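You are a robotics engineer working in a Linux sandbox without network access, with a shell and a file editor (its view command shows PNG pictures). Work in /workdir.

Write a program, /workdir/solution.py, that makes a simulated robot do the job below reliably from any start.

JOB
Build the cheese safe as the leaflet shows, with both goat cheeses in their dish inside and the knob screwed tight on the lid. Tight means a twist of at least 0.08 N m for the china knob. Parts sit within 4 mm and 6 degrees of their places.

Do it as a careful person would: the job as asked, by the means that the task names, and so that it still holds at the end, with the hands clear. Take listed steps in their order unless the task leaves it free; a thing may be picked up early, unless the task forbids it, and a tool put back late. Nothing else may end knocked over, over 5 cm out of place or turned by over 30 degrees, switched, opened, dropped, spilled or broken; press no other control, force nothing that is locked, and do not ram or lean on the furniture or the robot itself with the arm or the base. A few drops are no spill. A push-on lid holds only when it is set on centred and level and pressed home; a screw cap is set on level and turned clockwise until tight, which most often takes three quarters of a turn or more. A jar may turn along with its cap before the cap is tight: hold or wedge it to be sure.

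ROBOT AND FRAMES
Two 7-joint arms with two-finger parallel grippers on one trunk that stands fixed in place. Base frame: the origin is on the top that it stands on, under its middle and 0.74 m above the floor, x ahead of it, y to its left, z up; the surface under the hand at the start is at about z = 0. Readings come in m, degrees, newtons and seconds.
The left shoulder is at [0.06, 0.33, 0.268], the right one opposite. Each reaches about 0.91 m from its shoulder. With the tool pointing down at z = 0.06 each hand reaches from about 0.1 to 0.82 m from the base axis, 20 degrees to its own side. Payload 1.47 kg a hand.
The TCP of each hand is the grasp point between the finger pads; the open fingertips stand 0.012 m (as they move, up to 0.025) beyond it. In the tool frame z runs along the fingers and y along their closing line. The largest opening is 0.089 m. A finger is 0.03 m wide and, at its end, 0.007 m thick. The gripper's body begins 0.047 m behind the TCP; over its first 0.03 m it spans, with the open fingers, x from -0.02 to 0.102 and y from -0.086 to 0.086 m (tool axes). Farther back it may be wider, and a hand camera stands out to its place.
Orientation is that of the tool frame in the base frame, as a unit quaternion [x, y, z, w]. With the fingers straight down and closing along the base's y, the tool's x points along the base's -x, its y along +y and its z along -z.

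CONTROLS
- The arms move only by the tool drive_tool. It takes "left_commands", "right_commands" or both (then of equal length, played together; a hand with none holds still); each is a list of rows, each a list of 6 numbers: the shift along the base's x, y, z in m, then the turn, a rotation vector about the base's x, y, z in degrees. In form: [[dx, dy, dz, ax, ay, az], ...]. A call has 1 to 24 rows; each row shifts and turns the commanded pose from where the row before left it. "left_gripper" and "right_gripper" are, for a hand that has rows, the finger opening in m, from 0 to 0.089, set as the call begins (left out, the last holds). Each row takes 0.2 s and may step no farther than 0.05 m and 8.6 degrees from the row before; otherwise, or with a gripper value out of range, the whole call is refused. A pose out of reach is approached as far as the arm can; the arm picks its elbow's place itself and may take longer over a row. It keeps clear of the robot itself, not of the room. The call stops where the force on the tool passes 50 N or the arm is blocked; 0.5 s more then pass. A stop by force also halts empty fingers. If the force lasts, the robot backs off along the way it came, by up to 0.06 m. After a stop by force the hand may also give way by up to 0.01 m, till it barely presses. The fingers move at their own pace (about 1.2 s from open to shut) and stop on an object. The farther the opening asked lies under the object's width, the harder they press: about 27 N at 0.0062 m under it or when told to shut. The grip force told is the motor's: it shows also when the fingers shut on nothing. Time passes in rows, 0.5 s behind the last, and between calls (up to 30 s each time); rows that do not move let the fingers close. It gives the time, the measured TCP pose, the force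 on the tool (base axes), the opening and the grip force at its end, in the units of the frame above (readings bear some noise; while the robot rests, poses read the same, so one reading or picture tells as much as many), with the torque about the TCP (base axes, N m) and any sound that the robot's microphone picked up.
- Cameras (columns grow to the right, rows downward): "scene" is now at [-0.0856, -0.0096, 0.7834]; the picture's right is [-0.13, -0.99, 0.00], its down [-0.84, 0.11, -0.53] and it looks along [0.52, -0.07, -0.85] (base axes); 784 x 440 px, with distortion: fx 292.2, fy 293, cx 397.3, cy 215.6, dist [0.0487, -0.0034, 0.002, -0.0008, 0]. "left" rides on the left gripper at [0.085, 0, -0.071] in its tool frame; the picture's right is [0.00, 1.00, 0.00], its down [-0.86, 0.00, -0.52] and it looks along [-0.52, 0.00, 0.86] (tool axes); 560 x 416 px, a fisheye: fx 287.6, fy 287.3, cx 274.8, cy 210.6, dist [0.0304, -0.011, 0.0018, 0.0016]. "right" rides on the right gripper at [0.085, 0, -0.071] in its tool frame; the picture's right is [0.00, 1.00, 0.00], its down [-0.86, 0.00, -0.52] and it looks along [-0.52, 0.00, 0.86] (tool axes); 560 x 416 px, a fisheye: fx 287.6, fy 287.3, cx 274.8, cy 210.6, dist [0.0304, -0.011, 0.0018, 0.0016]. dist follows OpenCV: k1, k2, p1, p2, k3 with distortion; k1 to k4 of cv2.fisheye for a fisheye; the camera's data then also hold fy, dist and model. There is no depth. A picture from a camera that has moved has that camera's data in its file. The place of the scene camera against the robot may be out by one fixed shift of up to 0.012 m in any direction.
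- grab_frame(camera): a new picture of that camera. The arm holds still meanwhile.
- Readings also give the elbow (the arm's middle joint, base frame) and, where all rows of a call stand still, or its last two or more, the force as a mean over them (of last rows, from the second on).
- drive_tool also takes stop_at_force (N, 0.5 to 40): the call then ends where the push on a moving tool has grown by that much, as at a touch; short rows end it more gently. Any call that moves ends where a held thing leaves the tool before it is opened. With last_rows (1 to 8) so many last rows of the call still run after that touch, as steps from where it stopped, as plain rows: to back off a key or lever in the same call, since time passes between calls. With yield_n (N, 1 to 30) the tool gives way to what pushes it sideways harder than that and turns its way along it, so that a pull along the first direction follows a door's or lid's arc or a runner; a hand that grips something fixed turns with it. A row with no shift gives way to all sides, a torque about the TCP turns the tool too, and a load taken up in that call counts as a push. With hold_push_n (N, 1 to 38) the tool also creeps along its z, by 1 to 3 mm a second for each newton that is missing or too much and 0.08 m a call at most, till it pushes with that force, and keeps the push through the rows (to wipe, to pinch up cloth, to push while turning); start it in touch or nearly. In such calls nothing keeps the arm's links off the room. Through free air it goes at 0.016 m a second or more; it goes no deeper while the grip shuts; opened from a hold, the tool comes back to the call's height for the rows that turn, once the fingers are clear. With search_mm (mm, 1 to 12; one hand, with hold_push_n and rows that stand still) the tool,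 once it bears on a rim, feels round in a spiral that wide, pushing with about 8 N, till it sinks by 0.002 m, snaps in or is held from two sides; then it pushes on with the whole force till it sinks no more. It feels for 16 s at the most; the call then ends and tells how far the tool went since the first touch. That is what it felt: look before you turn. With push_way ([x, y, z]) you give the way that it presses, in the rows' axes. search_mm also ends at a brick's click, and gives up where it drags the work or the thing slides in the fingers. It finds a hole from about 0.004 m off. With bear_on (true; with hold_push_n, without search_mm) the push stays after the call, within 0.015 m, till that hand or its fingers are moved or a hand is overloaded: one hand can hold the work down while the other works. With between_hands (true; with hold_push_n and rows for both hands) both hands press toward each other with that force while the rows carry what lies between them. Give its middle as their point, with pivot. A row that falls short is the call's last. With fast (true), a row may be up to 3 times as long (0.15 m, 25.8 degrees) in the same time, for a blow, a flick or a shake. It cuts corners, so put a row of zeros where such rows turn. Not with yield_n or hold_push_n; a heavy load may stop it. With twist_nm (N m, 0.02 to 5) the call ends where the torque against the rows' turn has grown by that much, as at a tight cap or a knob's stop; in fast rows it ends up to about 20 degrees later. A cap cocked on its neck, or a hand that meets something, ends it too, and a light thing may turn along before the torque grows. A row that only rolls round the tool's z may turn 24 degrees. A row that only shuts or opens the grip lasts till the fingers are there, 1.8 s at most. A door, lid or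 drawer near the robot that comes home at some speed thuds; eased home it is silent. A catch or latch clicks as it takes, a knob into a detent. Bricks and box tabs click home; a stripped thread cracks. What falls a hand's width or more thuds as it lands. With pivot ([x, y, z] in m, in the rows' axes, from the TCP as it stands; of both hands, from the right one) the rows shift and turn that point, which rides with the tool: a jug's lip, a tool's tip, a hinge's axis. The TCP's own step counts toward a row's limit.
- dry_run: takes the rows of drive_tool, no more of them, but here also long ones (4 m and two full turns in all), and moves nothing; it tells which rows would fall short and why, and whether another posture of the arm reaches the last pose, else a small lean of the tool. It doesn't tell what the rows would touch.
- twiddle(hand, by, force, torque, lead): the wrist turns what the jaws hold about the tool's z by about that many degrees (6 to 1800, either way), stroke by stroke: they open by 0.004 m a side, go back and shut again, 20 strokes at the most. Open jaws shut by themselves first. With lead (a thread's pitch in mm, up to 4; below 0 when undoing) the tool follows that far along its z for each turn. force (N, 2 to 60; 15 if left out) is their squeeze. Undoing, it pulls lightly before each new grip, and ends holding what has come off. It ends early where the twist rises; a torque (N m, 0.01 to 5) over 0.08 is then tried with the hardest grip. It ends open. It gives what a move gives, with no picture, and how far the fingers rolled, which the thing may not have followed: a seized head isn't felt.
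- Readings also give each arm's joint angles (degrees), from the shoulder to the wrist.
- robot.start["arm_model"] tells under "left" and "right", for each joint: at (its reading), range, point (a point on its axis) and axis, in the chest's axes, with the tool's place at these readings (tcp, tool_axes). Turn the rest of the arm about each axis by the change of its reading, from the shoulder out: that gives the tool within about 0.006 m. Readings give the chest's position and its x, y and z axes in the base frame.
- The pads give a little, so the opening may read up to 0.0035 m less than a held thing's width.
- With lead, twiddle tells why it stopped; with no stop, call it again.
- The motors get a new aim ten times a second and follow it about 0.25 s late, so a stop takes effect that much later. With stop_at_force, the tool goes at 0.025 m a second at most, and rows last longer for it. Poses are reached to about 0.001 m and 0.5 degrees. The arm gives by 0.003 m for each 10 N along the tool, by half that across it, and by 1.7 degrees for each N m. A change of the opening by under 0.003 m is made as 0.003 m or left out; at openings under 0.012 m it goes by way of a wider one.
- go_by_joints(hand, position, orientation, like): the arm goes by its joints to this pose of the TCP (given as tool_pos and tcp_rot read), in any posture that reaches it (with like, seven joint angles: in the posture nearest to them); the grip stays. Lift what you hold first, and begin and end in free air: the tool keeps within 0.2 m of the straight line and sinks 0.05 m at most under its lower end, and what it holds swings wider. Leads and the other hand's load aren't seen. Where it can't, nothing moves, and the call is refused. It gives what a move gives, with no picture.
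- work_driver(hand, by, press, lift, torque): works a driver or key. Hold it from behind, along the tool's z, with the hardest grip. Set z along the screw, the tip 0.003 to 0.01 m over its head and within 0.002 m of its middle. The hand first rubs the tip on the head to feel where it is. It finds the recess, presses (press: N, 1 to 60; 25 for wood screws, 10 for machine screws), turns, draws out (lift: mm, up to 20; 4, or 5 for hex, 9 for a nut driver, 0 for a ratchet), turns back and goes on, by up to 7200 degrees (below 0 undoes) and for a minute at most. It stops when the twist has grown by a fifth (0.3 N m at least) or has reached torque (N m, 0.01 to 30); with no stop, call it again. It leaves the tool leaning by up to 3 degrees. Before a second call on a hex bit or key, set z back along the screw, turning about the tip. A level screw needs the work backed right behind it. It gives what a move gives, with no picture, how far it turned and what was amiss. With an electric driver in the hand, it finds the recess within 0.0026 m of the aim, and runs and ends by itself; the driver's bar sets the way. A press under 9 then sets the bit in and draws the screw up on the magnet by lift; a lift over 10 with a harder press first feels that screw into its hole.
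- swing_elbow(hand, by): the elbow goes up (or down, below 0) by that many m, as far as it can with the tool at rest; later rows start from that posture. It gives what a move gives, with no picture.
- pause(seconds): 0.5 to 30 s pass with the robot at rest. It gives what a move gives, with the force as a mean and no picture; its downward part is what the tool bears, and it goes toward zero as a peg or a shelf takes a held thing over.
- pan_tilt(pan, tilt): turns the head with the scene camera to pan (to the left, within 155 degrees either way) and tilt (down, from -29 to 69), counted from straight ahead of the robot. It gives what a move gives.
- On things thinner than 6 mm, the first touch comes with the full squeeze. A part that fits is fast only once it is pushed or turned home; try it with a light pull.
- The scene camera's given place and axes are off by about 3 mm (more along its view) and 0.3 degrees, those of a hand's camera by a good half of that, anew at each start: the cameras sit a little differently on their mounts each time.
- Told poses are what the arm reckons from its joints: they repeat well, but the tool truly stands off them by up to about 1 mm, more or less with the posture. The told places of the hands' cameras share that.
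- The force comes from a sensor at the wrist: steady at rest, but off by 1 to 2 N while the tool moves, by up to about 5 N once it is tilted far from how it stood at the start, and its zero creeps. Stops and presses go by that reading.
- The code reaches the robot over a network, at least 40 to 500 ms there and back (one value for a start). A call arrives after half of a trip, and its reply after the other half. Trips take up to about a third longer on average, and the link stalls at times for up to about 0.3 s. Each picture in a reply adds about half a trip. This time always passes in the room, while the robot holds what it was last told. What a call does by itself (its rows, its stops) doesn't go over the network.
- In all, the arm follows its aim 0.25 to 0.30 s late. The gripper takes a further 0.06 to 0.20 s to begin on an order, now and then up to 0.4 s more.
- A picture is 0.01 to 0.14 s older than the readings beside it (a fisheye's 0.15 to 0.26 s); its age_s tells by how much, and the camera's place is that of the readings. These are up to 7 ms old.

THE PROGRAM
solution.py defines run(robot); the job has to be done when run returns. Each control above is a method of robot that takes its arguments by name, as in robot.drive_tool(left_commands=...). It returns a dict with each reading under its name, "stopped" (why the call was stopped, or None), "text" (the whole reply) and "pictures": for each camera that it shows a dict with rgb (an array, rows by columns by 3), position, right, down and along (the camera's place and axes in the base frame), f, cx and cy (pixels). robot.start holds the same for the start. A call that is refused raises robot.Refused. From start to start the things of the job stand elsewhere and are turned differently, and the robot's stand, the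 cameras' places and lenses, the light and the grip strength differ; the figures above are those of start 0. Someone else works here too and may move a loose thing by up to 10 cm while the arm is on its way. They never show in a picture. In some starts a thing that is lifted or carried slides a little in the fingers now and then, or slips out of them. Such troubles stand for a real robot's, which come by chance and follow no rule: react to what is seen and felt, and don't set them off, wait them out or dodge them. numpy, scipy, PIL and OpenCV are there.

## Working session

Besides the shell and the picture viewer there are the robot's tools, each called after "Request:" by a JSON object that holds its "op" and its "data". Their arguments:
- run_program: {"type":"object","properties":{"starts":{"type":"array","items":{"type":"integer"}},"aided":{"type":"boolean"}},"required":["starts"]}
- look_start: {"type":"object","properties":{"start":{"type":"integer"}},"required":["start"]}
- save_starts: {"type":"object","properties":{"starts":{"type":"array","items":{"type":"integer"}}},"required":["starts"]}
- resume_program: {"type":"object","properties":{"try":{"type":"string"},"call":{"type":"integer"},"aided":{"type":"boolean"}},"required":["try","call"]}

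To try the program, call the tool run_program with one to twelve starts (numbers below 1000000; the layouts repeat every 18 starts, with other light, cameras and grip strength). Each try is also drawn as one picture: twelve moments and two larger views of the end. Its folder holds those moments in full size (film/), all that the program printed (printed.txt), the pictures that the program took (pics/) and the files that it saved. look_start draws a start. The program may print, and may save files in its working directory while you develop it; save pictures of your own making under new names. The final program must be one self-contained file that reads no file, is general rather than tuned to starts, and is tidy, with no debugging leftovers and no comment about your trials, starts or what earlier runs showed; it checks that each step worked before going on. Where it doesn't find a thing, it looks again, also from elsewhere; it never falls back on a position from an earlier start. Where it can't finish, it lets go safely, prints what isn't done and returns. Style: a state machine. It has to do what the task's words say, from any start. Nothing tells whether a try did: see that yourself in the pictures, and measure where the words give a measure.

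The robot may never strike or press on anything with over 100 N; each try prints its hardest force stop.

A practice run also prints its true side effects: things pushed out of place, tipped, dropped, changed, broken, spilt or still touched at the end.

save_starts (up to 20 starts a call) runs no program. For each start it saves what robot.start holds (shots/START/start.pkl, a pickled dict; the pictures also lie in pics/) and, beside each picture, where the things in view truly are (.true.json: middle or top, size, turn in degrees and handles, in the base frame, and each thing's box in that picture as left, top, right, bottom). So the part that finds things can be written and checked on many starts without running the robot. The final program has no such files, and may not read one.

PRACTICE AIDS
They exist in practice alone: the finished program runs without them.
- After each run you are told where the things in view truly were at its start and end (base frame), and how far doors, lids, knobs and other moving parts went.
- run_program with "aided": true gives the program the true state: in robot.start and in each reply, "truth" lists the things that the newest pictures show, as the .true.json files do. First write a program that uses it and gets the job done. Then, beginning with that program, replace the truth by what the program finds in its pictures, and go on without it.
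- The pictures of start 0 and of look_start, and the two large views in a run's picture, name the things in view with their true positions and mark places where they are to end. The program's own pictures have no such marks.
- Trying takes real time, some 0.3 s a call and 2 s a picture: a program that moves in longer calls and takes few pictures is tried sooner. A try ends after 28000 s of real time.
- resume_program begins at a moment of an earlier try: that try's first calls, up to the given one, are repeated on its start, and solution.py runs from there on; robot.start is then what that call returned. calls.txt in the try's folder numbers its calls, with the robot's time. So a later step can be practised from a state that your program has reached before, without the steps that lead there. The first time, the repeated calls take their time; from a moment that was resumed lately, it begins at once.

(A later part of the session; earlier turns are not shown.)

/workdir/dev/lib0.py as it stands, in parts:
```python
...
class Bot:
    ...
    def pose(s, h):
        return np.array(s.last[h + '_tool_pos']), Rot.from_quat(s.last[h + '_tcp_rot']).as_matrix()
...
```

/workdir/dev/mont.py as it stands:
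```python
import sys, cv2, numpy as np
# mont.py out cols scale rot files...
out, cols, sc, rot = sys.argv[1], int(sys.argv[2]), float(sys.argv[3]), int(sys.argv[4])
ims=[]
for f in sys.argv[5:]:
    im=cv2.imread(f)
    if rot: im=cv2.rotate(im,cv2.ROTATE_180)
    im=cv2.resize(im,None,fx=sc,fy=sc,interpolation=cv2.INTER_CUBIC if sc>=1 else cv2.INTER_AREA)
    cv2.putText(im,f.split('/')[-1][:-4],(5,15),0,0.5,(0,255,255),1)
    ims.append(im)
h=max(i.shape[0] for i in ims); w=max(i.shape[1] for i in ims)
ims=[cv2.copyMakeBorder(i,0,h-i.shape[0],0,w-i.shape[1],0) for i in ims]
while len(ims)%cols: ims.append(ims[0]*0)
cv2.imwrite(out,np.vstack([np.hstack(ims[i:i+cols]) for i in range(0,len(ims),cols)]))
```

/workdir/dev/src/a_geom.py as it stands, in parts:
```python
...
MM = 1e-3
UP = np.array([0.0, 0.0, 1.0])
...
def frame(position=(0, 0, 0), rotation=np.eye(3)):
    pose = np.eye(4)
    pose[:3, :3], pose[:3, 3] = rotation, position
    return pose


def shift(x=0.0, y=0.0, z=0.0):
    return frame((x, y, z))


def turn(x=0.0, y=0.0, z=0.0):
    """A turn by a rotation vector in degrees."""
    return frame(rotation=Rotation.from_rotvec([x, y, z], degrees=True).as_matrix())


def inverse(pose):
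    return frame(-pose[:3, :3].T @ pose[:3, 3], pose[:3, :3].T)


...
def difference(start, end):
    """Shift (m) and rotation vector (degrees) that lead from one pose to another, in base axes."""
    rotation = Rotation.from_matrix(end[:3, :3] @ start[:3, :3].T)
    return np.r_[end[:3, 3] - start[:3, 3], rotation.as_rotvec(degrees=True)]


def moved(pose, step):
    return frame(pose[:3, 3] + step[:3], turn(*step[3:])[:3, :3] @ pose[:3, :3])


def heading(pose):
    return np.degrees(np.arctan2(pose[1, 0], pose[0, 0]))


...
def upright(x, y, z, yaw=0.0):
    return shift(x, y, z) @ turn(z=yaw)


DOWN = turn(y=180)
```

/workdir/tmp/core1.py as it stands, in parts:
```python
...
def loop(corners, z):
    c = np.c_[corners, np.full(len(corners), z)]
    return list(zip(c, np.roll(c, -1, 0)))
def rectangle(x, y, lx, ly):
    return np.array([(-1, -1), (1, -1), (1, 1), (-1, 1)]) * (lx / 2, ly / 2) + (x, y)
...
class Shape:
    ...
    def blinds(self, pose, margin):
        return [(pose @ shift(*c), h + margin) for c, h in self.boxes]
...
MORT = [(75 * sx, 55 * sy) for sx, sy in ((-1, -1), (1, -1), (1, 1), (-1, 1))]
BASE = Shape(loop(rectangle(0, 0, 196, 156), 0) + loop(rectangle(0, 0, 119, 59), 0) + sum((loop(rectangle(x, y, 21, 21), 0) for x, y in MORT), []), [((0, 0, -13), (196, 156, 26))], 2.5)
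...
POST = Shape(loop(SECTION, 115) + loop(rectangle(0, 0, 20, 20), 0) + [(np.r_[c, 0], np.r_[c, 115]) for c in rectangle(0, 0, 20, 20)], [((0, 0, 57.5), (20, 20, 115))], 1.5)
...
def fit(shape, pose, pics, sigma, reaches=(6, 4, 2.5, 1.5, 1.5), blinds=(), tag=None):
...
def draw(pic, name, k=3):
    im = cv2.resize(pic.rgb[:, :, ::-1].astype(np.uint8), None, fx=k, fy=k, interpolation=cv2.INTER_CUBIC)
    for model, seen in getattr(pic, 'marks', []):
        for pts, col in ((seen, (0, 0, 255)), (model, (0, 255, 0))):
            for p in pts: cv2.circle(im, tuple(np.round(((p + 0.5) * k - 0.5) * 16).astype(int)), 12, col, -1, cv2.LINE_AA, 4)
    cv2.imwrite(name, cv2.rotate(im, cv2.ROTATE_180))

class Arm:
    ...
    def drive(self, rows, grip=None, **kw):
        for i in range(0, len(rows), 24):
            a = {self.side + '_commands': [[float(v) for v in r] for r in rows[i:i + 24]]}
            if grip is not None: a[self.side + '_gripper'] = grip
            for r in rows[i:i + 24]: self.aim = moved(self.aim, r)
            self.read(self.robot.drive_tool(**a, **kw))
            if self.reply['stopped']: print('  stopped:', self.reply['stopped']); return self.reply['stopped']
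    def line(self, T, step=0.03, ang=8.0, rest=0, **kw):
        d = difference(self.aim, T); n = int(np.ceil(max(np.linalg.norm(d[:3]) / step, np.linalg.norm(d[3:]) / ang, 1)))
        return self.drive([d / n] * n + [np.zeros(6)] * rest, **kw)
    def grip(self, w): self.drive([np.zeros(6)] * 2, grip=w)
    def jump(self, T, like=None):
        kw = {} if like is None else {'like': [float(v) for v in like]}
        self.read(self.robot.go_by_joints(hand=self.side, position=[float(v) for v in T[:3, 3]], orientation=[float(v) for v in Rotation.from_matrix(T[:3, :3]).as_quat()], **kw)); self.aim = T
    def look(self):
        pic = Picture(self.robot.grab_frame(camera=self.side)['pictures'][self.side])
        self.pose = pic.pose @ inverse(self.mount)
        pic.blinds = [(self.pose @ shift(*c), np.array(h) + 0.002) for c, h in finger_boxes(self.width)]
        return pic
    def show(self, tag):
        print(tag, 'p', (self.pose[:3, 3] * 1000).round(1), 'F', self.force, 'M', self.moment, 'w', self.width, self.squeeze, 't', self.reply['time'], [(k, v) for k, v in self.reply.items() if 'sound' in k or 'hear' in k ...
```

```bash
cd /workdir
cat > dev/build.sh <<'E'
#!/bin/bash
# build.sh [extra files] : concatenates dev/src/*.py (+ extras) into solution.py
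cd /workdir; cat dev/src/*.py "$@" > solution.py; python -m py_compile solution.py && wc -l solution.py
E
chmod +x dev/build.sh
cat > tmp/e1.py <<'E'
import time
def run(robot):
    np.set_printoptions(suppress=True, linewidth=200, precision=3)
    L, R = Arm(robot, 'left'), Arm(robot, 'right')
    def view(x, y, z, psi): # camera place -> tool pose
        T = turn(z=psi) @ DOWN @ turn(y=31)
        return shift(x, y, z) @ T @ shift(-0.085, 0, 0.071)
    L.jump(shift(0.10, 0.62, 0.35) @ turn(z=255) @ DOWN, like=[-80, -20, 0, 110, 0, 80, 0]); print(L.joints)
    for v in ((0.30, -0.10, 0.45, 200), (0.28, -0.30, 0.45, 180), (0.28, -0.48, 0.45, 160)):
        T = view(*v); az = np.degrees(np.arctan2(v[1] + .33, v[0] - .06))
        R.jump(T, like=[az, -20, 0, 110, 0, 60, 0]); R.drive([np.zeros(6)] * 2); R.look(); print(R.joints)
    R.jump(shift(0.10, -0.62, 0.35) @ turn(z=105) @ DOWN, like=[-80, -20, 0, 110, 0, 80, 0]); print(R.joints)
    robot.grab_frame(camera='scene')
    for v in ((0.28, 0.35, 0.45, 180), (0.28, 0.15, 0.45, 170), (0.25, -0.08, 0.45, 150)):
        T = view(*v); az = -np.degrees(np.arctan2(v[1] - .33, v[0] - .06))
        L.jump(T, like=[az, -20, 0, 110, 0, 60, 0]); L.drive([np.zeros(6)] * 2); L.look(); print(L.joints)
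    t = time.time()
    r = robot.dry_run(left_commands=[[0, -0.25, -0.1, 0, 0, 0], [-0.1, 0, -0.2, 0, 0, 0]]); print(time.time() - t, r)
    r = robot.dry_run(left_commands=[[0, 0, -0.1, 0, 0, 0], [0.1, 0, 0, 0, 0, 40]]); print(time.time() - t, r)
E
cat dev/src/a_geom.py tmp/core1.py tmp/e1.py > solution.py
```

```text
(no output)
```

Request:
{"op": "run_program", "data": {"starts": [0], "aided": true}}

```text
start 0: the program ran to its end; ended at 29 s after 23 calls; force stops 0; side effects: none; picture: runs/009_start0/film.png
truly, at the start (base frame, m): cheese safe base middle [0.351, -0.125, 0.013], turned -97.0 degrees; grooved post middle [0.275, 0.24, 0.068], turned -90.0 degrees; grooved post middle [0.275, 0.18, 0.068], turned 0.0 degrees; grooved post middle [0.275, 0.12, 0.068], turned -90.0 degrees; grooved post middle [0.275, 0.06, 0.068], turned 0.0 degrees; long gauze panel middle [0.505, 0.205, 0.057], turned -90.0 degrees; long gauze panel middle [0.405, 0.205, 0.057], turned -90.0 degrees; short gauze panel middle [0.455, 0.075, 0.057], turned -90.0 degrees; short gauze panel middle [0.35, 0.075, 0.057], turned -90.0 degrees; blue stoneware dish middle [0.317, -0.327, 0.018], turned -75.0 degrees; goat cheese middle [0.328, -0.451, 0.027], turned -88.0 degrees; goat cheese middle [0.268, -0.519, 0.027], turned -15.0 degrees; cheese safe lid middle [0.459, -0.394, 0.036], turned -88.0 degrees; china knob middle [0.227, -0.325, 0.026], turned 65.0 degrees; panel board middle [0.39, 0.15, 0.015], turned -90.0 degrees; lid board middle [0.381, -0.397, 0.011], turned -88.0 degrees
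truly, at the end (base frame, m): cheese safe base middle [0.351, -0.125, 0.013], turned -97.0 degrees; grooved post middle [0.275, 0.24, 0.068], turned -90.0 degrees; grooved post middle [0.275, 0.18, 0.068], turned 0.0 degrees; grooved post middle [0.275, 0.12, 0.068], turned -90.0 degrees; grooved post middle [0.275, 0.06, 0.068], turned 0.0 degrees; long gauze panel middle [0.505, 0.205, 0.057], turned -90.0 degrees; long gauze panel middle [0.405, 0.205, 0.057], turned -90.0 degrees; short gauze panel middle [0.455, 0.075, 0.057], turned -90.0 degrees; short gauze panel middle [0.35, 0.075, 0.057], turned -90.0 degrees; blue stoneware dish middle [0.317, -0.327, 0.018], turned -75.0 degrees; goat cheese middle [0.328, -0.451, 0.027], turned -88.0 degrees; goat cheese middle [0.268, -0.519, 0.027], turned -15.0 degrees; cheese safe lid middle [0.459, -0.394, 0.036], turned -88.0 degrees; china knob middle [0.227, -0.325, 0.026], turned 65.0 degrees; panel board middle [0.39, 0.15, 0.015], turned -90.0 degrees
, 'yaw': 65.0, 'tilt': 0, 'foot_top_z': [0.01, 0.041]}, {'name': 'panel board', 'centre': [0.39, 0.15, 0.015], 'size': [0.26, 0.31, 0.03], 'yaw': -90.0, 'tilt': 0, 'foot_top_z': [0.0, 0.03]}], 'pictures': {}}
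0.7139286994934082 {'stopped': None, 'text': 'every row is in reach', 'every row is in reach': '', 'truth': [{'name': 'cheese safe base', 'centre': [0.351, -0.125, 0.013], 'size': [0.196, 0.156, 0.026], 'yaw': -97.0, 'tilt': 0, 'foot_top_z': [0.0, 0.026]}, {'name': 'grooved post', 'centre': [0.275, 0.24, 0.068], 'size': [0.02, 0.02, 0.115], 'yaw': -90.0, 'tilt': 0, 'foot_top_z': [0.01, 0.125]}, {'name': 'grooved post', 'centre': [0.275, 0.18, 0.068], 'size': [0.02, 0.02, 0.115], 'yaw': 0.0, 'tilt': 0, 'foot_top_z': [0.01, 0.125]}, {'name': 'grooved post', 'centre': [0.275, 0.12, 0.068], 'size': [0.02, 0.02, 0.115], 'yaw': -90.0, 'tilt': 0, 'foot_top_z': [0.01, 0.125]}, {'name': 'grooved post', 'centre': [0.275, 0.06, 0.068], 'size': [0.02, 0.02, 0.115], 'yaw': 0.0, 'tilt': 0, 'foot_top_z': [0.01, 0.125]}, {'name': 'long gauze panel', 'centre': [0.505, 0.205, 0.057], 'size': [0.138, 0.006, 0.095], 'yaw': -90.0, 'tilt': 0, 'foot_top_z': [0.01, 0.105]}, {'name': 'long gauze panel', 'centre': [0.405, 0.205, 0.057], 'size': [0.138, 0.006, 0.095], 'yaw': -90.0, 'tilt': 0, 'foot_top_z': [0.01, 0.105]}, {'name': 'short gauze panel', 'centre': [0.455, 0.075, 0.057], 'size': [0.098, 0.006, 0.095], 'yaw': -90.0, 'tilt': 0, 'foot_top_z': [0.01, 0.105]}, {'name': 'short gauze panel', 'centre': [0.35, 0.075, 0.057], 'size': [0.098, 0.006, 0.095], 'yaw': -90.0, 'tilt': 0, 'foot_top_z': [0.01, 0.105]}, {'name': 'blue stoneware dish', 'centre': [0.317, -0.327, 0.018], 'size': [0.116, 0.056, 0.016], 'yaw': -75.0, 'tilt': 0, 'foot_top_z': [0.01, 0.026]}, {'name': 'goat cheese', 'centre': [0.328, -0.451, 0.027], 'size': [0.044, 0.044, 0.034], 'yaw': -88.0, 'tilt': 0, 'foot_top_z': [0.01, 0.044]}, {'name': 'goat cheese', 'centre': [0.268, -0.519, 0.027], 'size': [0.044, 0.044, 0.034], 'yaw':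 -15.0, 'tilt': 0, 'foot_top_z': [0.01, 0.044]}, {'name': 'cheese safe lid', 'centre': [0.459, -0.394, 0.036], 'size': [0.188, 0.148, 0.028], 'yaw': -88.0, 'tilt': 0, 'foot_top_z': [0.022, 0.05]}, {'name': 'china knob', 'centre': [0.227, -0.325, 0.026], 'size': [0.03, 0.03, 0.031], 'yaw': 65.0, 'tilt': 0, 'foot_top_z': [0.01, 0.041]}, {'name': 'panel board', 'centre': [0.39, 0.15, 0.015], 'size': [0.26, 0.31, 0.03], 'yaw': -90.0, 'tilt': 0, 'foot_top_z': [0.0, 0.03]}], 'pictures': {}}
```

```bash
cd /workdir; cut -c1-700 runs/009_start0/printed.txt; python dev/mont.py tmp/a.png 3 1 0 runs/009_start0/pics/0{0[1-9],1,2}*_{right,left}.png 2>&1 | tail -1; ls runs/009_start0/pics runs/009_start0
```

```text
[-61.3 -37.5 -14.1 128.6  -8.5  88.    2.7]
[ 45.5 -59.4   8.9 151.4  -9.1  61.2  34.3]
[ 30.5 -89.7  -0.8 157.8 -16.1  84.6  28. ]
[-53.3 -77.2   0.6 156.3  17.3  75.1 -33.6]
[-64.  -36.7 -12.5 128.3  -7.2  87.9   1.3]
[-21.  -90.6   0.7 158.1  11.3  83.2 -19.4]
[ 46.2 -68.1  10.1 153.3 -11.5  71.1  43.4]
[ 28.8 -38.2  39.  134.1   6.4  51.3  33.6]
0.5267190933227539 {'stopped': None, 'text': 'left hand would fall short: row 1, 2 (row 1: the arm would meet the other arm; short by 0.17 m and 0.0 degrees; no clear posture reaches the last pose from here)', 'left hand would fall short': 'row 1, 2 (row 1: the arm would meet the other arm; short by 0.17 m and 0.0 degrees; no clear posture reaches the last pose from here)', 'truth': [{'name': 'cheese safe base', 'centre': [0.351, -0.125, 0.013], 'size': [0.196, 0.156, 0.026], 'yaw': -97.0, 'tilt': 0, 'foot_top_z': [0.0, 0.026]}, {'name': 'grooved post', 'centre': [0.275, 0.24, 0.068], 'size': [0.02, 0.02, 0.115], 'yaw': -90.0, 'tilt': 0, 'foot_top_z': [0.01, 0.125]}, {'name': 'grooved post',
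0.7139286994934082 {'stopped': None, 'text': 'every row is in reach', 'every row is in reach': '', 'truth': [{'name': 'cheese safe base', 'centre': [0.351, -0.125, 0.013], 'size': [0.196, 0.156, 0.026], 'yaw': -97.0, 'tilt': 0, 'foot_top_z': [0.0, 0.026]}, {'name': 'grooved post', 'centre': [0.275, 0.24, 0.068], 'size': [0.02, 0.02, 0.115], 'yaw': -90.0, 'tilt': 0, 'foot_top_z': [0.01, 0.125]}, {'name': 'grooved post', 'centre': [0.275, 0.18, 0.068], 'size': [0.02, 0.02, 0.115], 'yaw': 0.0, 'tilt': 0, 'foot_top_z': [0.01, 0.125]}, {'name': 'grooved post', 'centre': [0.275, 0.12, 0.068], 'size': [0.02, 0.02, 0.115], 'yaw': -90.0, 'tilt': 0, 'foot_top_z': [0.01, 0.125]}, {'name': 'grooved post

runs/009_start0:
calls.txt
film
film.png
pics
printed.txt
solution.py

runs/009_start0/pics:
000_left.json
000_left.png
000_right.json
000_right.png
000_scene.json
000_scene.png
005_right.json
005_right.png
008_right.json
008_right.png
012_right.json
012_right.png
014_scene.json
014_scene.png
017_left.json
017_left.png
021_left.json
021_left.png
024_left.json
024_left.png
```

```bash
cd /workdir && P=runs/009_start0/pics; python dev/mont.py tmp/a.png 3 1 0 $P/005_right.png $P/008_right.png $P/012_right.png $P/017_left.png $P/021_left.png $P/024_left.png
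```

```text
(no output)
```

View /workdir/tmp/a.png

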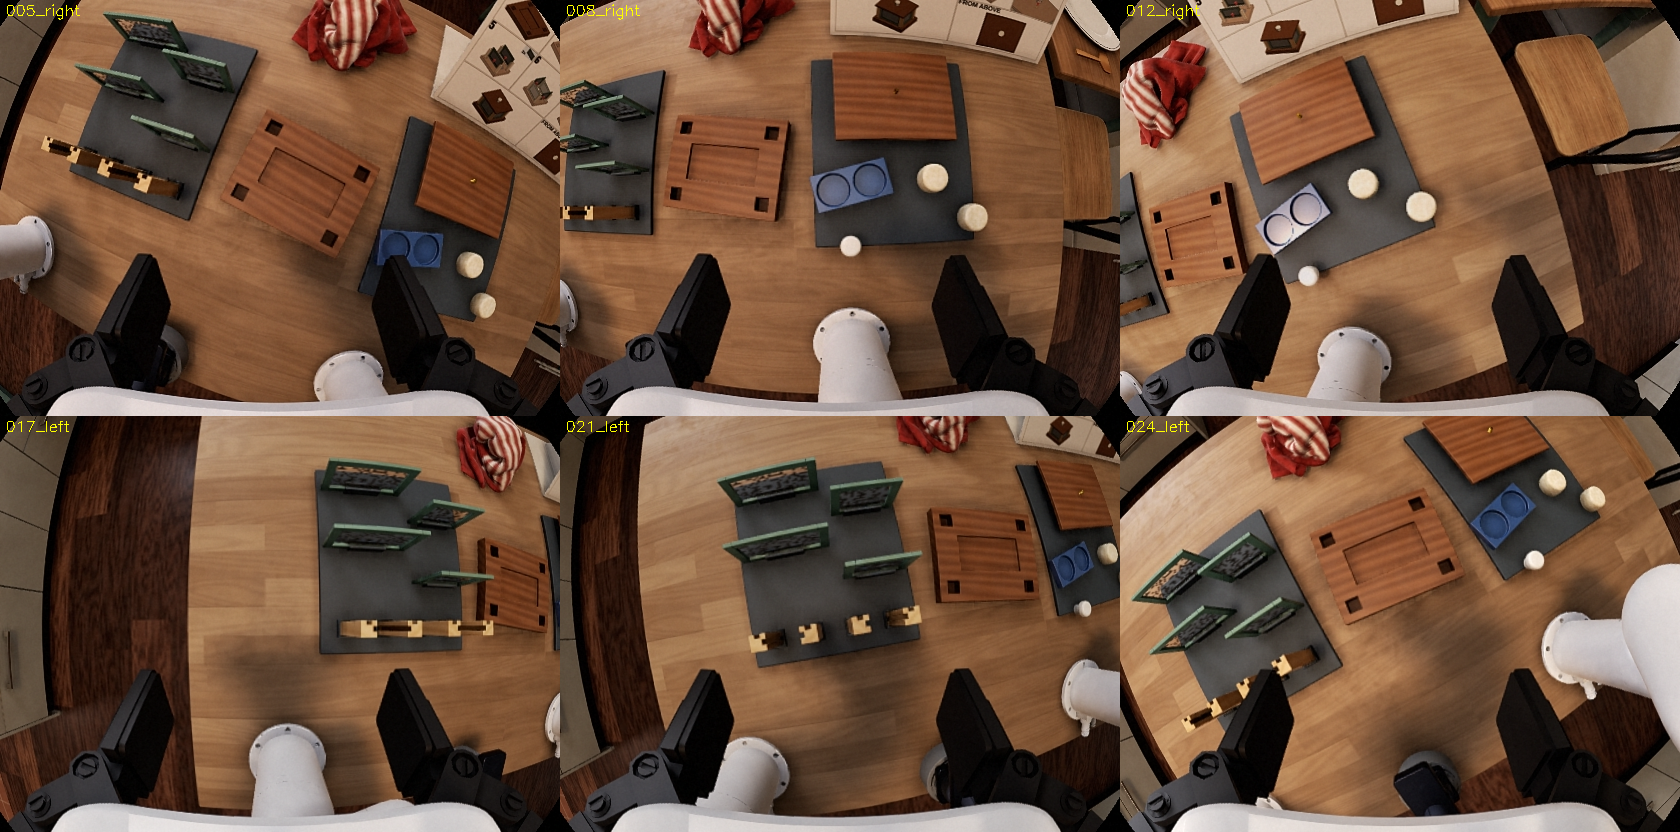

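View /workdir/runs/009_start0/pics/014_scene.png

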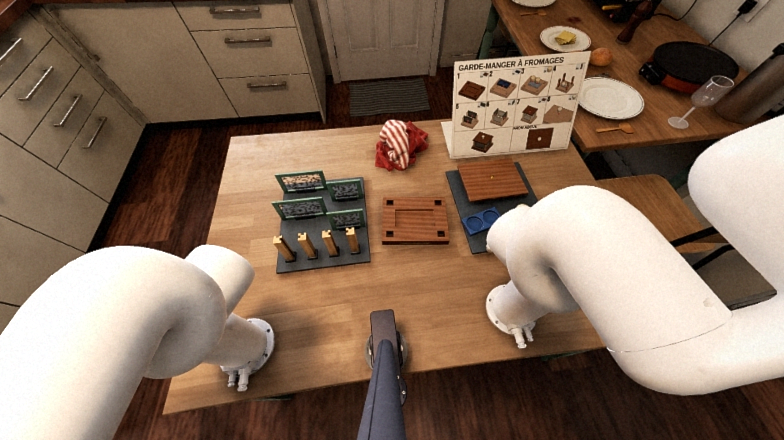

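```bash
cd /workdir && cat > tmp/e1.py <<'E'
def run(robot):
    L, R = Arm(robot, 'left'), Arm(robot, 'right')
    def view(x, y, z, psi): # camera place -> tool pose
        T = turn(z=psi) @ DOWN @ turn(y=25)
        return shift(x, y, z) @ T @ shift(-0.085, 0, 0.071)
    L.jump(shift(0.22, 0.72, 0.35) @ turn(z=248) @ DOWN, like=[-68, 0, 0, 100, 0, 80, 0])
    for v in ((0.33, -0.08, 0.44, 190), (0.33, -0.28, 0.44, 180), (0.32, -0.46, 0.44, 170)):
        T = view(*v); az = np.degrees(np.arctan2(v[1] + .33, v[0] - .06))
        R.jump(T, like=[az, -20, 0, 110, 0, 60, 0]); R.drive([np.zeros(6)] * 2); R.look()
    R.jump(shift(0.22, -0.72, 0.35) @ turn(z=112) @ DOWN, like=[-68, 0, 0, 100, 0, 80, 0])
    for v in ((0.33, 0.36, 0.44, 180), (0.33, 0.17, 0.44, 180), (0.28, -0.05, 0.44, 165)):
        T = view(*v); az = -np.degrees(np.arctan2(v[1] - .33, v[0] - .06))
        L.jump(T, like=[az, -20, 0, 110, 0, 60, 0]); L.drive([np.zeros(6)] * 2); L.look()
    L.jump(shift(0.22, 0.72, 0.35) @ turn(z=248) @ DOWN, like=[-68, 0, 0, 100, 0, 80, 0])
    robot.grab_frame(camera='scene')
E
cat dev/src/a_geom.py tmp/core1.py tmp/e1.py > solution.py
```

```text
(no output)
```

Request:
{"op": "run_program", "data": {"starts": [19,20,21,22,23,24], "aided": true}}

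```text
start 19: the program ran to its end; ended at 36 s after 22 calls; force stops 0; side effects: none; picture: runs/010_start19/film.png
truly, at the start (base frame, m): cheese safe base middle [0.359, -0.045, 0.013], turned -8.0 degrees; grooved post middle [0.225, 0.335, 0.068], turned -88.0 degrees; grooved post middle [0.227, 0.275, 0.068], turned 2.0 degrees; grooved post middle [0.229, 0.215, 0.068], turned -88.0 degrees; grooved post middle [0.231, 0.155, 0.068], turned 2.0 degrees; long gauze panel middle [0.456, 0.308, 0.057], turned -88.0 degrees; long gauze panel middle [0.356, 0.305, 0.057], turned -88.0 degrees; short gauze panel middle [0.41, 0.177, 0.057], turned -88.0 degrees; short gauze panel middle [0.305, 0.173, 0.057], turned -88.0 degrees; blue stoneware dish middle [0.239, -0.226, 0.018], turned -23.0 degrees; goat cheese middle [0.256, -0.382, 0.027], turned -73.0 degrees; goat cheese middle [0.164, -0.382, 0.021], turned -14.0 degrees; cheese safe lid middle [0.418, -0.31, 0.036], turned -90.0 degrees; china knob middle [0.074, -0.163, 0.016], turned 126.0 degrees; lid board middle [0.34, -0.31, 0.011], turned -90.0 degrees; panel board middle [0.343, 0.249, 0.015], turned -88.0 degrees
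truly, at the end (base frame, m): cheese safe base middle [0.359, -0.045, 0.013], turned -8.0 degrees; grooved post middle [0.225, 0.335, 0.068], turned -88.0 degrees; grooved post middle [0.227, 0.275, 0.068], turned 2.0 degrees; grooved post middle [0.229, 0.215, 0.068], turned -88.0 degrees; grooved post middle [0.231, 0.155, 0.068], turned 2.0 degrees; long gauze panel middle [0.456, 0.308, 0.057], turned -88.0 degrees; long gauze panel middle [0.356, 0.305, 0.057], turned -88.0 degrees; short gauze panel middle [0.41, 0.177, 0.057], turned -88.0 degrees; short gauze panel middle [0.305, 0.173, 0.057], turned -88.0 degrees; blue stoneware dish middle [0.239, -0.226, 0.018], turned -23.0 degrees; goat cheese middle [0.256, -0.382, 0.027], turned -73.0 degrees; goat cheese middle [0.164, -0.382, 0.021], turned -14.0 degrees; cheese safe lid middle [0.418, -0.31, 0.036], turned -90.0 degrees; china knob middle [0.074, -0.163, 0.016], turned 126.0 degrees

start 20: the program ran to its end; ended at 32 s after 22 calls; force stops 0; side effects: none; picture: runs/010_start20/film.png
truly, at the start (base frame, m): cheese safe base middle [0.391, 0.002, 0.013], turned 0.0 degrees; grooved post middle [0.275, 0.39, 0.068], turned -90.0 degrees; grooved post middle [0.275, 0.33, 0.068], turned 0.0 degrees; grooved post middle [0.275, 0.27, 0.068], turned -90.0 degrees; grooved post middle [0.275, 0.21, 0.068], turned 0.0 degrees; long gauze panel middle [0.505, 0.355, 0.057], turned -90.0 degrees; long gauze panel middle [0.405, 0.355, 0.057], turned -90.0 degrees; short gauze panel middle [0.455, 0.225, 0.057], turned -90.0 degrees; short gauze panel middle [0.35, 0.225, 0.057], turned -90.0 degrees; blue stoneware dish middle [0.332, -0.198, 0.018], turned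 -90.0 degrees; goat cheese middle [0.346, -0.303, 0.027], turned 127.0 degrees; goat cheese middle [0.242, -0.38, 0.027], turned 88.0 degrees; cheese safe lid middle [0.468, -0.26, 0.036], turned -90.0 degrees; china knob middle [0.133, -0.191, 0.016], turned 114.0 degrees; lid board middle [0.39, -0.26, 0.011], turned -90.0 degrees; cheese safe leaflet middle [0.674, -0.316, 0.133], turned -87.0 degrees
truly, at the end (base frame, m): cheese safe base middle [0.391, 0.002, 0.013], turned 0.0 degrees; grooved post middle [0.275, 0.39, 0.068], turned -90.0 degrees; grooved post middle [0.275, 0.33, 0.068], turned 0.0 degrees; grooved post middle [0.275, 0.27, 0.068], turned -90.0 degrees; grooved post middle [0.275, 0.21, 0.068], turned 0.0 degrees; long gauze panel middle [0.505, 0.355, 0.057], turned -90.0 degrees; long gauze panel middle [0.405, 0.355, 0.057], turned -90.0 degrees; short gauze panel middle [0.455, 0.225, 0.057], turned -90.0 degrees; short gauze panel middle [0.35, 0.225, 0.057], turned -90.0 degrees; blue stoneware dish middle [0.332, -0.198, 0.018], turned -90.0 degrees; goat cheese middle [0.346, -0.303, 0.027], turned 127.0 degrees; goat cheese middle [0.242, -0.38, 0.027], turned 88.0 degrees; cheese safe lid middle [0.468, -0.26, 0.036], turned -90.0 degrees; china knob middle [0.133, -0.191, 0.016], turned 114.0 degrees

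start 21: the program ran to its end; ended at 31 s after 22 calls; force stops 0; side effects: none; picture: runs/010_start21/film.png
truly, at the start (base frame, m): cheese safe base middle [0.379, 0.034, 0.013], turned 35.0 degrees; grooved post middle [0.275, 0.44, 0.068], turned -90.0 degrees; grooved post middle [0.275, 0.38, 0.068], turned 0.0 degrees; grooved post middle [0.275, 0.32, 0.068], turned -90.0 degrees; grooved post middle [0.275, 0.26, 0.068], turned 0.0 degrees; long gauze panel middle [0.505, 0.405, 0.057], turned -90.0 degrees; long gauze panel middle [0.405, 0.405, 0.057], turned -90.0 degrees; short gauze panel middle [0.455, 0.275, 0.057], turned -90.0 degrees; short gauze panel middle [0.35, 0.275, 0.057], turned -90.0 degrees; blue stoneware dish middle [0.321, -0.147, 0.018], turned -14.0 degrees; goat cheese middle [0.302, -0.242, 0.027], turned 63.0 degrees; goat cheese middle [0.171, -0.267, 0.017], turned 36.0 degrees; cheese safe lid middle [0.47, -0.245, 0.036], turned -92.0 degrees; china knob middle [0.171, -0.083, 0.016], turned -132.0 degrees; lid board middle [0.392, -0.242, 0.011], turned -92.0 degrees; panel board middle [0.39, 0.35, 0.015], turned -90.0 degrees
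truly, at the end (base frame, m): cheese safe base middle [0.379, 0.034, 0.013], turned 35.0 degrees; grooved post middle [0.275, 0.44, 0.068], turned -90.0 degrees; grooved post middle [0.275, 0.38, 0.068], turned 0.0 degrees; grooved post middle [0.275, 0.32, 0.068], turned -90.0 degrees; grooved post middle [0.275, 0.26, 0.068], turned 0.0 degrees; long gauze panel middle [0.505, 0.405, 0.057], turned -90.0 degrees; long gauze panel middle [0.405, 0.405, 0.057], turned -90.0 degrees; short gauze panel middle [0.455, 0.275, 0.057], turned -90.0 degrees; short gauze panel middle [0.35, 0.275, 0.057], turned -90.0 degrees; blue stoneware dish middle [0.321, -0.147, 0.018], turned -14.0 degrees; goat cheese middle [0.302, -0.242, 0.027], turned 63.0 degrees; goat cheese middle [0.171, -0.267, 0.017], turned 36.0 degrees; cheese safe lid middle [0.47, -0.245, 0.036], turned -92.0 degrees; china knob middle [0.171, -0.083, 0.016], turned -132.0 degrees

start 22: the program ran to its end; ended at 34 s after 22 calls; force stops 0; side effects: none; picture: runs/010_start22/film.png
truly, at the start (base frame, m): cheese safe base middle [0.278, -0.079, 0.013], turned -158.0 degrees; grooved post middle [0.175, 0.29, 0.068], turned -90.0 degrees; grooved post middle [0.175, 0.23, 0.068], turned 0.0 degrees; grooved post middle [0.175, 0.17, 0.068], turned -90.0 degrees; grooved post middle [0.175, 0.11, 0.068], turned 0.0 degrees; long gauze panel middle [0.405, 0.255, 0.057], turned -90.0 degrees; long gauze panel middle [0.305, 0.255, 0.057], turned -90.0 degrees; short gauze panel middle [0.355, 0.125, 0.057], turned -90.0 degrees; short gauze panel middle [0.25, 0.125, 0.057], turned -90.0 degrees; blue stoneware dish middle [0.194, -0.263, 0.018], turned 158.0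 degrees; goat cheese middle [0.236, -0.386, 0.027], turned 46.0 degrees; goat cheese middle [0.098, -0.437, 0.017], turned 81.0 degrees; cheese safe lid middle [0.368, -0.36, 0.036], turned -90.0 degrees; china knob middle [0.083, -0.21, 0.016], turned 2.0 degrees; panel board middle [0.29, 0.2, 0.015], turned -90.0 degrees; lid board middle [0.29, -0.36, 0.011], turned -90.0 degrees
truly, at the end (base frame, m): cheese safe base middle [0.278, -0.079, 0.013], turned -158.0 degrees; grooved post middle [0.175, 0.29, 0.068], turned -90.0 degrees; grooved post middle [0.175, 0.23, 0.068], turned 0.0 degrees; grooved post middle [0.175, 0.17, 0.068], turned -90.0 degrees; grooved post middle [0.175, 0.11, 0.068], turned 0.0 degrees; long gauze panel middle [0.405, 0.255, 0.057], turned -90.0 degrees; long gauze panel middle [0.305, 0.255, 0.057], turned -90.0 degrees; short gauze panel middle [0.355, 0.125, 0.057], turned -90.0 degrees; short gauze panel middle [0.25, 0.125, 0.057], turned -90.0 degrees; blue stoneware dish middle [0.194, -0.263, 0.018], turned 158.0 degrees; goat cheese middle [0.236, -0.386, 0.027], turned 46.0 degrees; goat cheese middle [0.098, -0.437, 0.017], turned 81.0 degrees; cheese safe lid middle [0.368, -0.36, 0.036], turned -90.0 degrees; china knob middle [0.083, -0.21, 0.016], turned 2.0 degrees

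start 23: the program ran to its end; ended at 29 s after 22 calls; force stops 0; side effects: none; picture: runs/010_start23/film.png
truly, at the start (base frame, m): cheese safe base middle [0.363, 0.03, 0.013], turned -89.0 degrees; grooved post middle [0.273, 0.397, 0.068], turned -90.0 degrees; grooved post middle [0.274, 0.337, 0.068], turned 0.0 degrees; grooved post middle [0.274, 0.277, 0.068], turned -90.0 degrees; grooved post middle [0.274, 0.217, 0.068], turned 0.0 degrees; long gauze panel middle [0.503, 0.363, 0.057], turned -90.0 degrees; long gauze panel middle [0.403, 0.362, 0.057], turned -90.0 degrees; short gauze panel middle [0.454, 0.232, 0.057], turned -90.0 degrees; short gauze panel middle [0.349, 0.232, 0.057], turned -90.0 degrees; blue stoneware dish middle [0.325, -0.154, 0.018], turned 101.0 degrees; goat cheese middle [0.38, -0.402, 0.023], turned 63.0 degrees; goat cheese middle [0.281, -0.327, 0.027], turned -12.0 degrees; cheese safe lid middle [0.468, -0.26, 0.036], turned -90.0 degrees; china knob middle [0.15, -0.265, 0.016], turned 177.0 degrees; lid board middle [0.39, -0.26, 0.011], turned -90.0 degrees; small red t-shirt middle [0.661, 0.029, 0.032], its own corners (two of the hem, then the upper outer ends) [[0.576, 0.014, 0.002], [0.653, 0.033, 0.001], [0.709, -0.069, 0.001], [0.604, 0.103, 0.001]], the middle of its top edge [0.751, 0.001, 0.002], 21% lying open
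truly, at the end (base frame, m): cheese safe base middle [0.363, 0.03, 0.013], turned -89.0 degrees; grooved post middle [0.273, 0.397, 0.068], turned -90.0 degrees; grooved post middle [0.274, 0.337, 0.068], turned 0.0 degrees; grooved post middle [0.274, 0.277, 0.068], turned -90.0 degrees; grooved post middle [0.274, 0.217, 0.068], turned 0.0 degrees; long gauze panel middle [0.503, 0.363, 0.057], turned -90.0 degrees; long gauze panel middle [0.403, 0.362, 0.057], turned -90.0 degrees; short gauze panel middle [0.454, 0.232, 0.057], turned -90.0 degrees; short gauze panel middle [0.349, 0.232, 0.057], turned -90.0 degrees; blue stoneware dish middle [0.325, -0.154, 0.018], turned 101.0 degrees; goat cheese middle [0.38, -0.402, 0.023], turned 63.0 degrees; goat cheese middle [0.281, -0.327, 0.027], turned -12.0 degrees; cheese safe lid middle [0.468, -0.26, 0.036], turned -90.0 degrees; china knob middle [0.15, -0.265, 0.016], turned 177.0 degrees

start 24: the program ran to its end; ended at 32 s after 22 calls; force stops 0; side effects: none; picture: runs/010_start24/film.png
truly, at the start (base frame, m): cheese safe base middle [0.246, -0.068, 0.013], turned -85.0 degrees; grooved post middle [0.227, 0.29, 0.068], turned -90.0 degrees; grooved post middle [0.228, 0.23, 0.068], turned 0.0 degrees; grooved post middle [0.228, 0.17, 0.068], turned -90.0 degrees; grooved post middle [0.228, 0.11, 0.068], turned 0.0 degrees; long gauze panel middle [0.457, 0.256, 0.057], turned -90.0 degrees; long gauze panel middle [0.357, 0.256, 0.057], turned -90.0 degrees; short gauze panel middle [0.408, 0.126, 0.057], turned -90.0 degrees; short gauze panel middle [0.303, 0.126, 0.057], turned -90.0 degrees; blue stoneware dish middle [0.299, -0.299, 0.018], turned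 -88.0 degrees; goat cheese middle [0.306, -0.481, 0.027], turned -60.0 degrees; goat cheese middle [0.151, -0.457, 0.017], turned -69.0 degrees; cheese safe lid middle [0.436, -0.357, 0.036], turned -88.0 degrees; china knob middle [0.209, -0.273, 0.026], turned -126.0 degrees; panel board middle [0.343, 0.201, 0.015], turned -90.0 degrees; lid board middle [0.358, -0.359, 0.011], turned -88.0 degrees
truly, at the end (base frame, m): cheese safe base middle [0.246, -0.068, 0.013], turned -85.0 degrees; grooved post middle [0.227, 0.29, 0.068], turned -90.0 degrees; grooved post middle [0.228, 0.23, 0.068], turned 0.0 degrees; grooved post middle [0.228, 0.17, 0.068], turned -90.0 degrees; grooved post middle [0.228, 0.11, 0.068], turned 0.0 degrees; long gauze panel middle [0.457, 0.256, 0.057], turned -90.0 degrees; long gauze panel middle [0.357, 0.256, 0.057], turned -90.0 degrees; short gauze panel middle [0.408, 0.126, 0.057], turned -90.0 degrees; short gauze panel middle [0.303, 0.126, 0.057], turned -90.0 degrees; blue stoneware dish middle [0.299, -0.299, 0.018], turned -88.0 degrees; goat cheese middle [0.306, -0.481, 0.027], turned -60.0 degrees; goat cheese middle [0.151, -0.457, 0.017], turned -69.0 degrees; cheese safe lid middle [0.436, -0.357, 0.036], turned -88.0 degrees; china knob middle [0.209, -0.273, 0.026], turned -126.0 degrees
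```

```bash
cd /workdir
cat > tmp/motion.py <<'E'

def box(centre, size, pose=np.eye(4)):
    return pose @ shift(*(np.array(centre) * MM)), np.array(size) * MM / 2

def route(shoulder, start, end, height):
    """Up, round the shoulder at this height, and down."""
    def polar(pose):
        x, y = pose[:2, 3] - shoulder
        bearing = np.degrees(np.arctan2(y, x))
        lean = Rotation.align_vectors([pose[:3, 2]], [-UP])[0]
        yaw = heading(frame(rotation=lean.inv().as_matrix() @ pose[:3, :3]) @ DOWN)
        return np.r_[np.hypot(x, y), bearing, (yaw - bearing) % 360, turn(z=-yaw)[:3, :3] @ lean.as_rotvec(degrees=True)]
    a, b = polar(start), polar(end)
    n = int(np.ceil(max(abs(b[1] - a[1]) / 20, abs(b[1] + b[2] - a[1] - a[2]) / 70, 1)))
    poses = []
    for radius, bearing, yaw, *lean in np.linspace(a, b, n + 1):
        poses.append(shift(*shoulder, height) @ turn(z=bearing) @ shift(radius) @ turn(z=yaw) @ turn(*lean) @ DOWN)
    return poses + [end]

def follow(A, poses, step=0.03, rest=0, **kw):
    rows, T = [], A.aim
    for P in poses:
        d = difference(T, P); n = int(np.ceil(max(np.linalg.norm(d[:3]) / step, np.linalg.norm(d[3:]) / 8.4, 1e-3)))
        rows += [d / n] * n; T = P
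    return A.drive(rows + [np.zeros(6)] * rest, **kw)

def travel(A, end, height, **kw):
    sh = np.array([0.06, 0.33 if A.side == 'left' else -0.33])
    r = follow(A, route(sh, A.aim, end, height), **kw)
    e = difference(A.pose, end)
    if np.linalg.norm(e[:3]) > 0.003 or np.linalg.norm(e[3:]) > 2: print('SHORT', e, A.joints)
    return r

def settle(A, T):
    A.line(moved(A.aim, difference(A.pose, T)), rest=4)

def down(A, n, lim=5, step=0.002):
    f0 = A.force[2]; z0 = A.pose[2, 3]; log = []
    for i in range(n):
        A.drive([[0, 0, -step, 0, 0, 0]] + [[0] * 6] * 2)
        log.append('%.1f:%.1f' % ((A.pose[2, 3] - z0) * 1000, A.force[2] - f0))
        if A.force[2] - f0 > lim: break
    print('   down', ' '.join(log)); A.show('down end'); d = z0 - A.pose[2, 3]; A.line(shift(z=0.0005) @ A.pose); return d

def circle(x, y, r, n=24):
    a = np.arange(n) * 2 * np.pi / n
    return np.c_[x + r * np.cos(a), y + r * np.sin(a)]
DISH = Shape(loop(rectangle(0, 0, 116, 56), 16) + loop(circle(-28, 0, 25), 16) + loop(circle(28, 0, 25), 16), [((0, 0, 8), (116, 56, 16))], 2.0)
E
cat > tmp/e2.py <<'E'
def run(robot):
    np.set_printoptions(suppress=True, linewidth=200)
    L, R = Arm(robot, 'left'), Arm(robot, 'right')
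    L.jump(shift(0.22, 0.72, 0.35) @ turn(z=248) @ DOWN, like=[-68, 0, 0, 100, 0, 80, 0])
    base = upright(0.351, -0.125, 0.026, -97)
    dish = upright(0.317, -0.327, 0.010, -75)
    G = shift(z=0.024) @ DOWN
    travel(R, shift(z=0.08) @ dish @ G, 0.2, grip=0.075, rest=4)
    pic = R.look(); dish, q = fit(DISH, dish, [pic], (3, 3, 1, .1, .1, 2), tag='dish'); draw(pic, 'dish_a.png')
    R.line(dish @ G, step=0.015); R.grip(0.045); R.show('dish gripped')
    travel(R, shift(z=0.008) @ base @ G, 0.10, rest=4)
    for it in range(2):
        pic = R.look()
        held, q = fit(DISH, R.pose @ inverse(G), [pic], (3, 3, 2, .3, .3, .5), tag='held')
        base, q = fit(BASE, base, [pic], (3, 3, 3, .2, .2, 1), blinds=DISH.blinds(held, 0.002), tag='base'); draw(pic, 'dish_b%d.png' % it)
        G = inverse(held) @ R.pose
        d = difference(base, held); print('held-goal', (d[:3] * 1000).round(2), d[3:].round(2))
        settle(R, shift(z=0.003) @ base @ G)
    down(R, 8); R.grip(0.07); R.line(shift(z=0.08) @ R.aim, rest=2); R.look()
    for (x, y), s in (((0.328, -0.451), 1), ((0.268, -0.519), -1)):
        G = shift(z=0.034) @ DOWN
        c = upright(x, y, 0.01, -97)
        travel(R, shift(z=0.08) @ c @ G, 0.15, grip=0.06, rest=3); R.look(); R.line(c @ G, step=0.015); R.grip(0.0412); R.show('cheese')
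        g = base @ shift(0.028 * s, 0, 0.012)
        travel(R, g @ G, 0.12, rest=3); R.look()
        down(R, 10, 2); R.grip(0.052); R.line(shift(z=0.08) @ R.aim, rest=2); R.look()
    # knob from the side
    k = upright(0.227, -0.325, 0.025)
    travel(R, k @ turn(z=20) @ DOWN @ turn(y=-30) @ shift(z=-0.04), 0.15, grip=0.08, rest=3); R.look()
    R.line(k @ turn(z=100) @ DOWN @ turn(y=-20) @ shift(z=-0.04), rest=3); R.look(); print(R.joints, R.pose[:3, 3])
    R.line(shift(z=0.15) @ R.aim)
    R.jump(shift(0.22, -0.72, 0.35) @ turn(z=112) @ DOWN, like=[-68, 0, 0, 100, 0, 80, 0])
    goals = []
    for k, (y, yaw, corner, psi) in enumerate(((0.06, 0, 1, 90), (0.12, -90, 0, 180), (0.18, 0, 2, 90), (0.24, -90, 3, 270))):
        post = upright(0.275, y, 0.010, yaw)
        G = shift(z=0.103) @ turn(z=psi) @ DOWN
        travel(L, shift(z=0.06) @ post @ G, 0.22, grip=0.04)
        L.line(post @ G, step=0.015); L.grip(0.0)
        L.line(shift(z=0.04) @ L.aim, step=0.01, rest=4)
        pic = L.look()
        held, q = fit(POST, L.pose @ inverse(G), [pic], (3, 3, 2, .3, .3, .5) , tag='held'); G = inverse(held) @ L.pose; draw(pic, 'post%d.png' % k)
        goal = base @ upright(MORT[corner][0] * MM, MORT[corner][1] * MM, 0, 90 * corner)
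        travel(L, shift(z=0.012) @ goal @ G, 0.25, rest=4)
        for it in range(2):
            pic = L.look(); held = L.pose @ inverse(G)
            base, q = fit(BASE, base, [pic], (3, 3, 3, .2, .2, 1), blinds=POST.blinds(held, 0.002) + sum((POST.blinds(g, 0.002) for g in goals), []) + [box((0, 0, 15), (118, 58, 40), base)], tag='base')
            goal = base @ upright(MORT[corner][0] * MM, MORT[corner][1] * MM, 0, 90 * corner)
            d = difference(goal, held); print('held-goal', (d[:3] * 1000).round(2), d[3:].round(2))
            settle(L, shift(z=0.003) @ goal @ G)
        down(L, 14); goals.append(goal @ shift(z=-0.02))
        L.grip(0.04); L.line(shift(z=0.04) @ L.aim, rest=2)
E
cat dev/src/a_geom.py tmp/core1.py tmp/motion.py tmp/e2.py > solution.py
```

```text
(no output)
```

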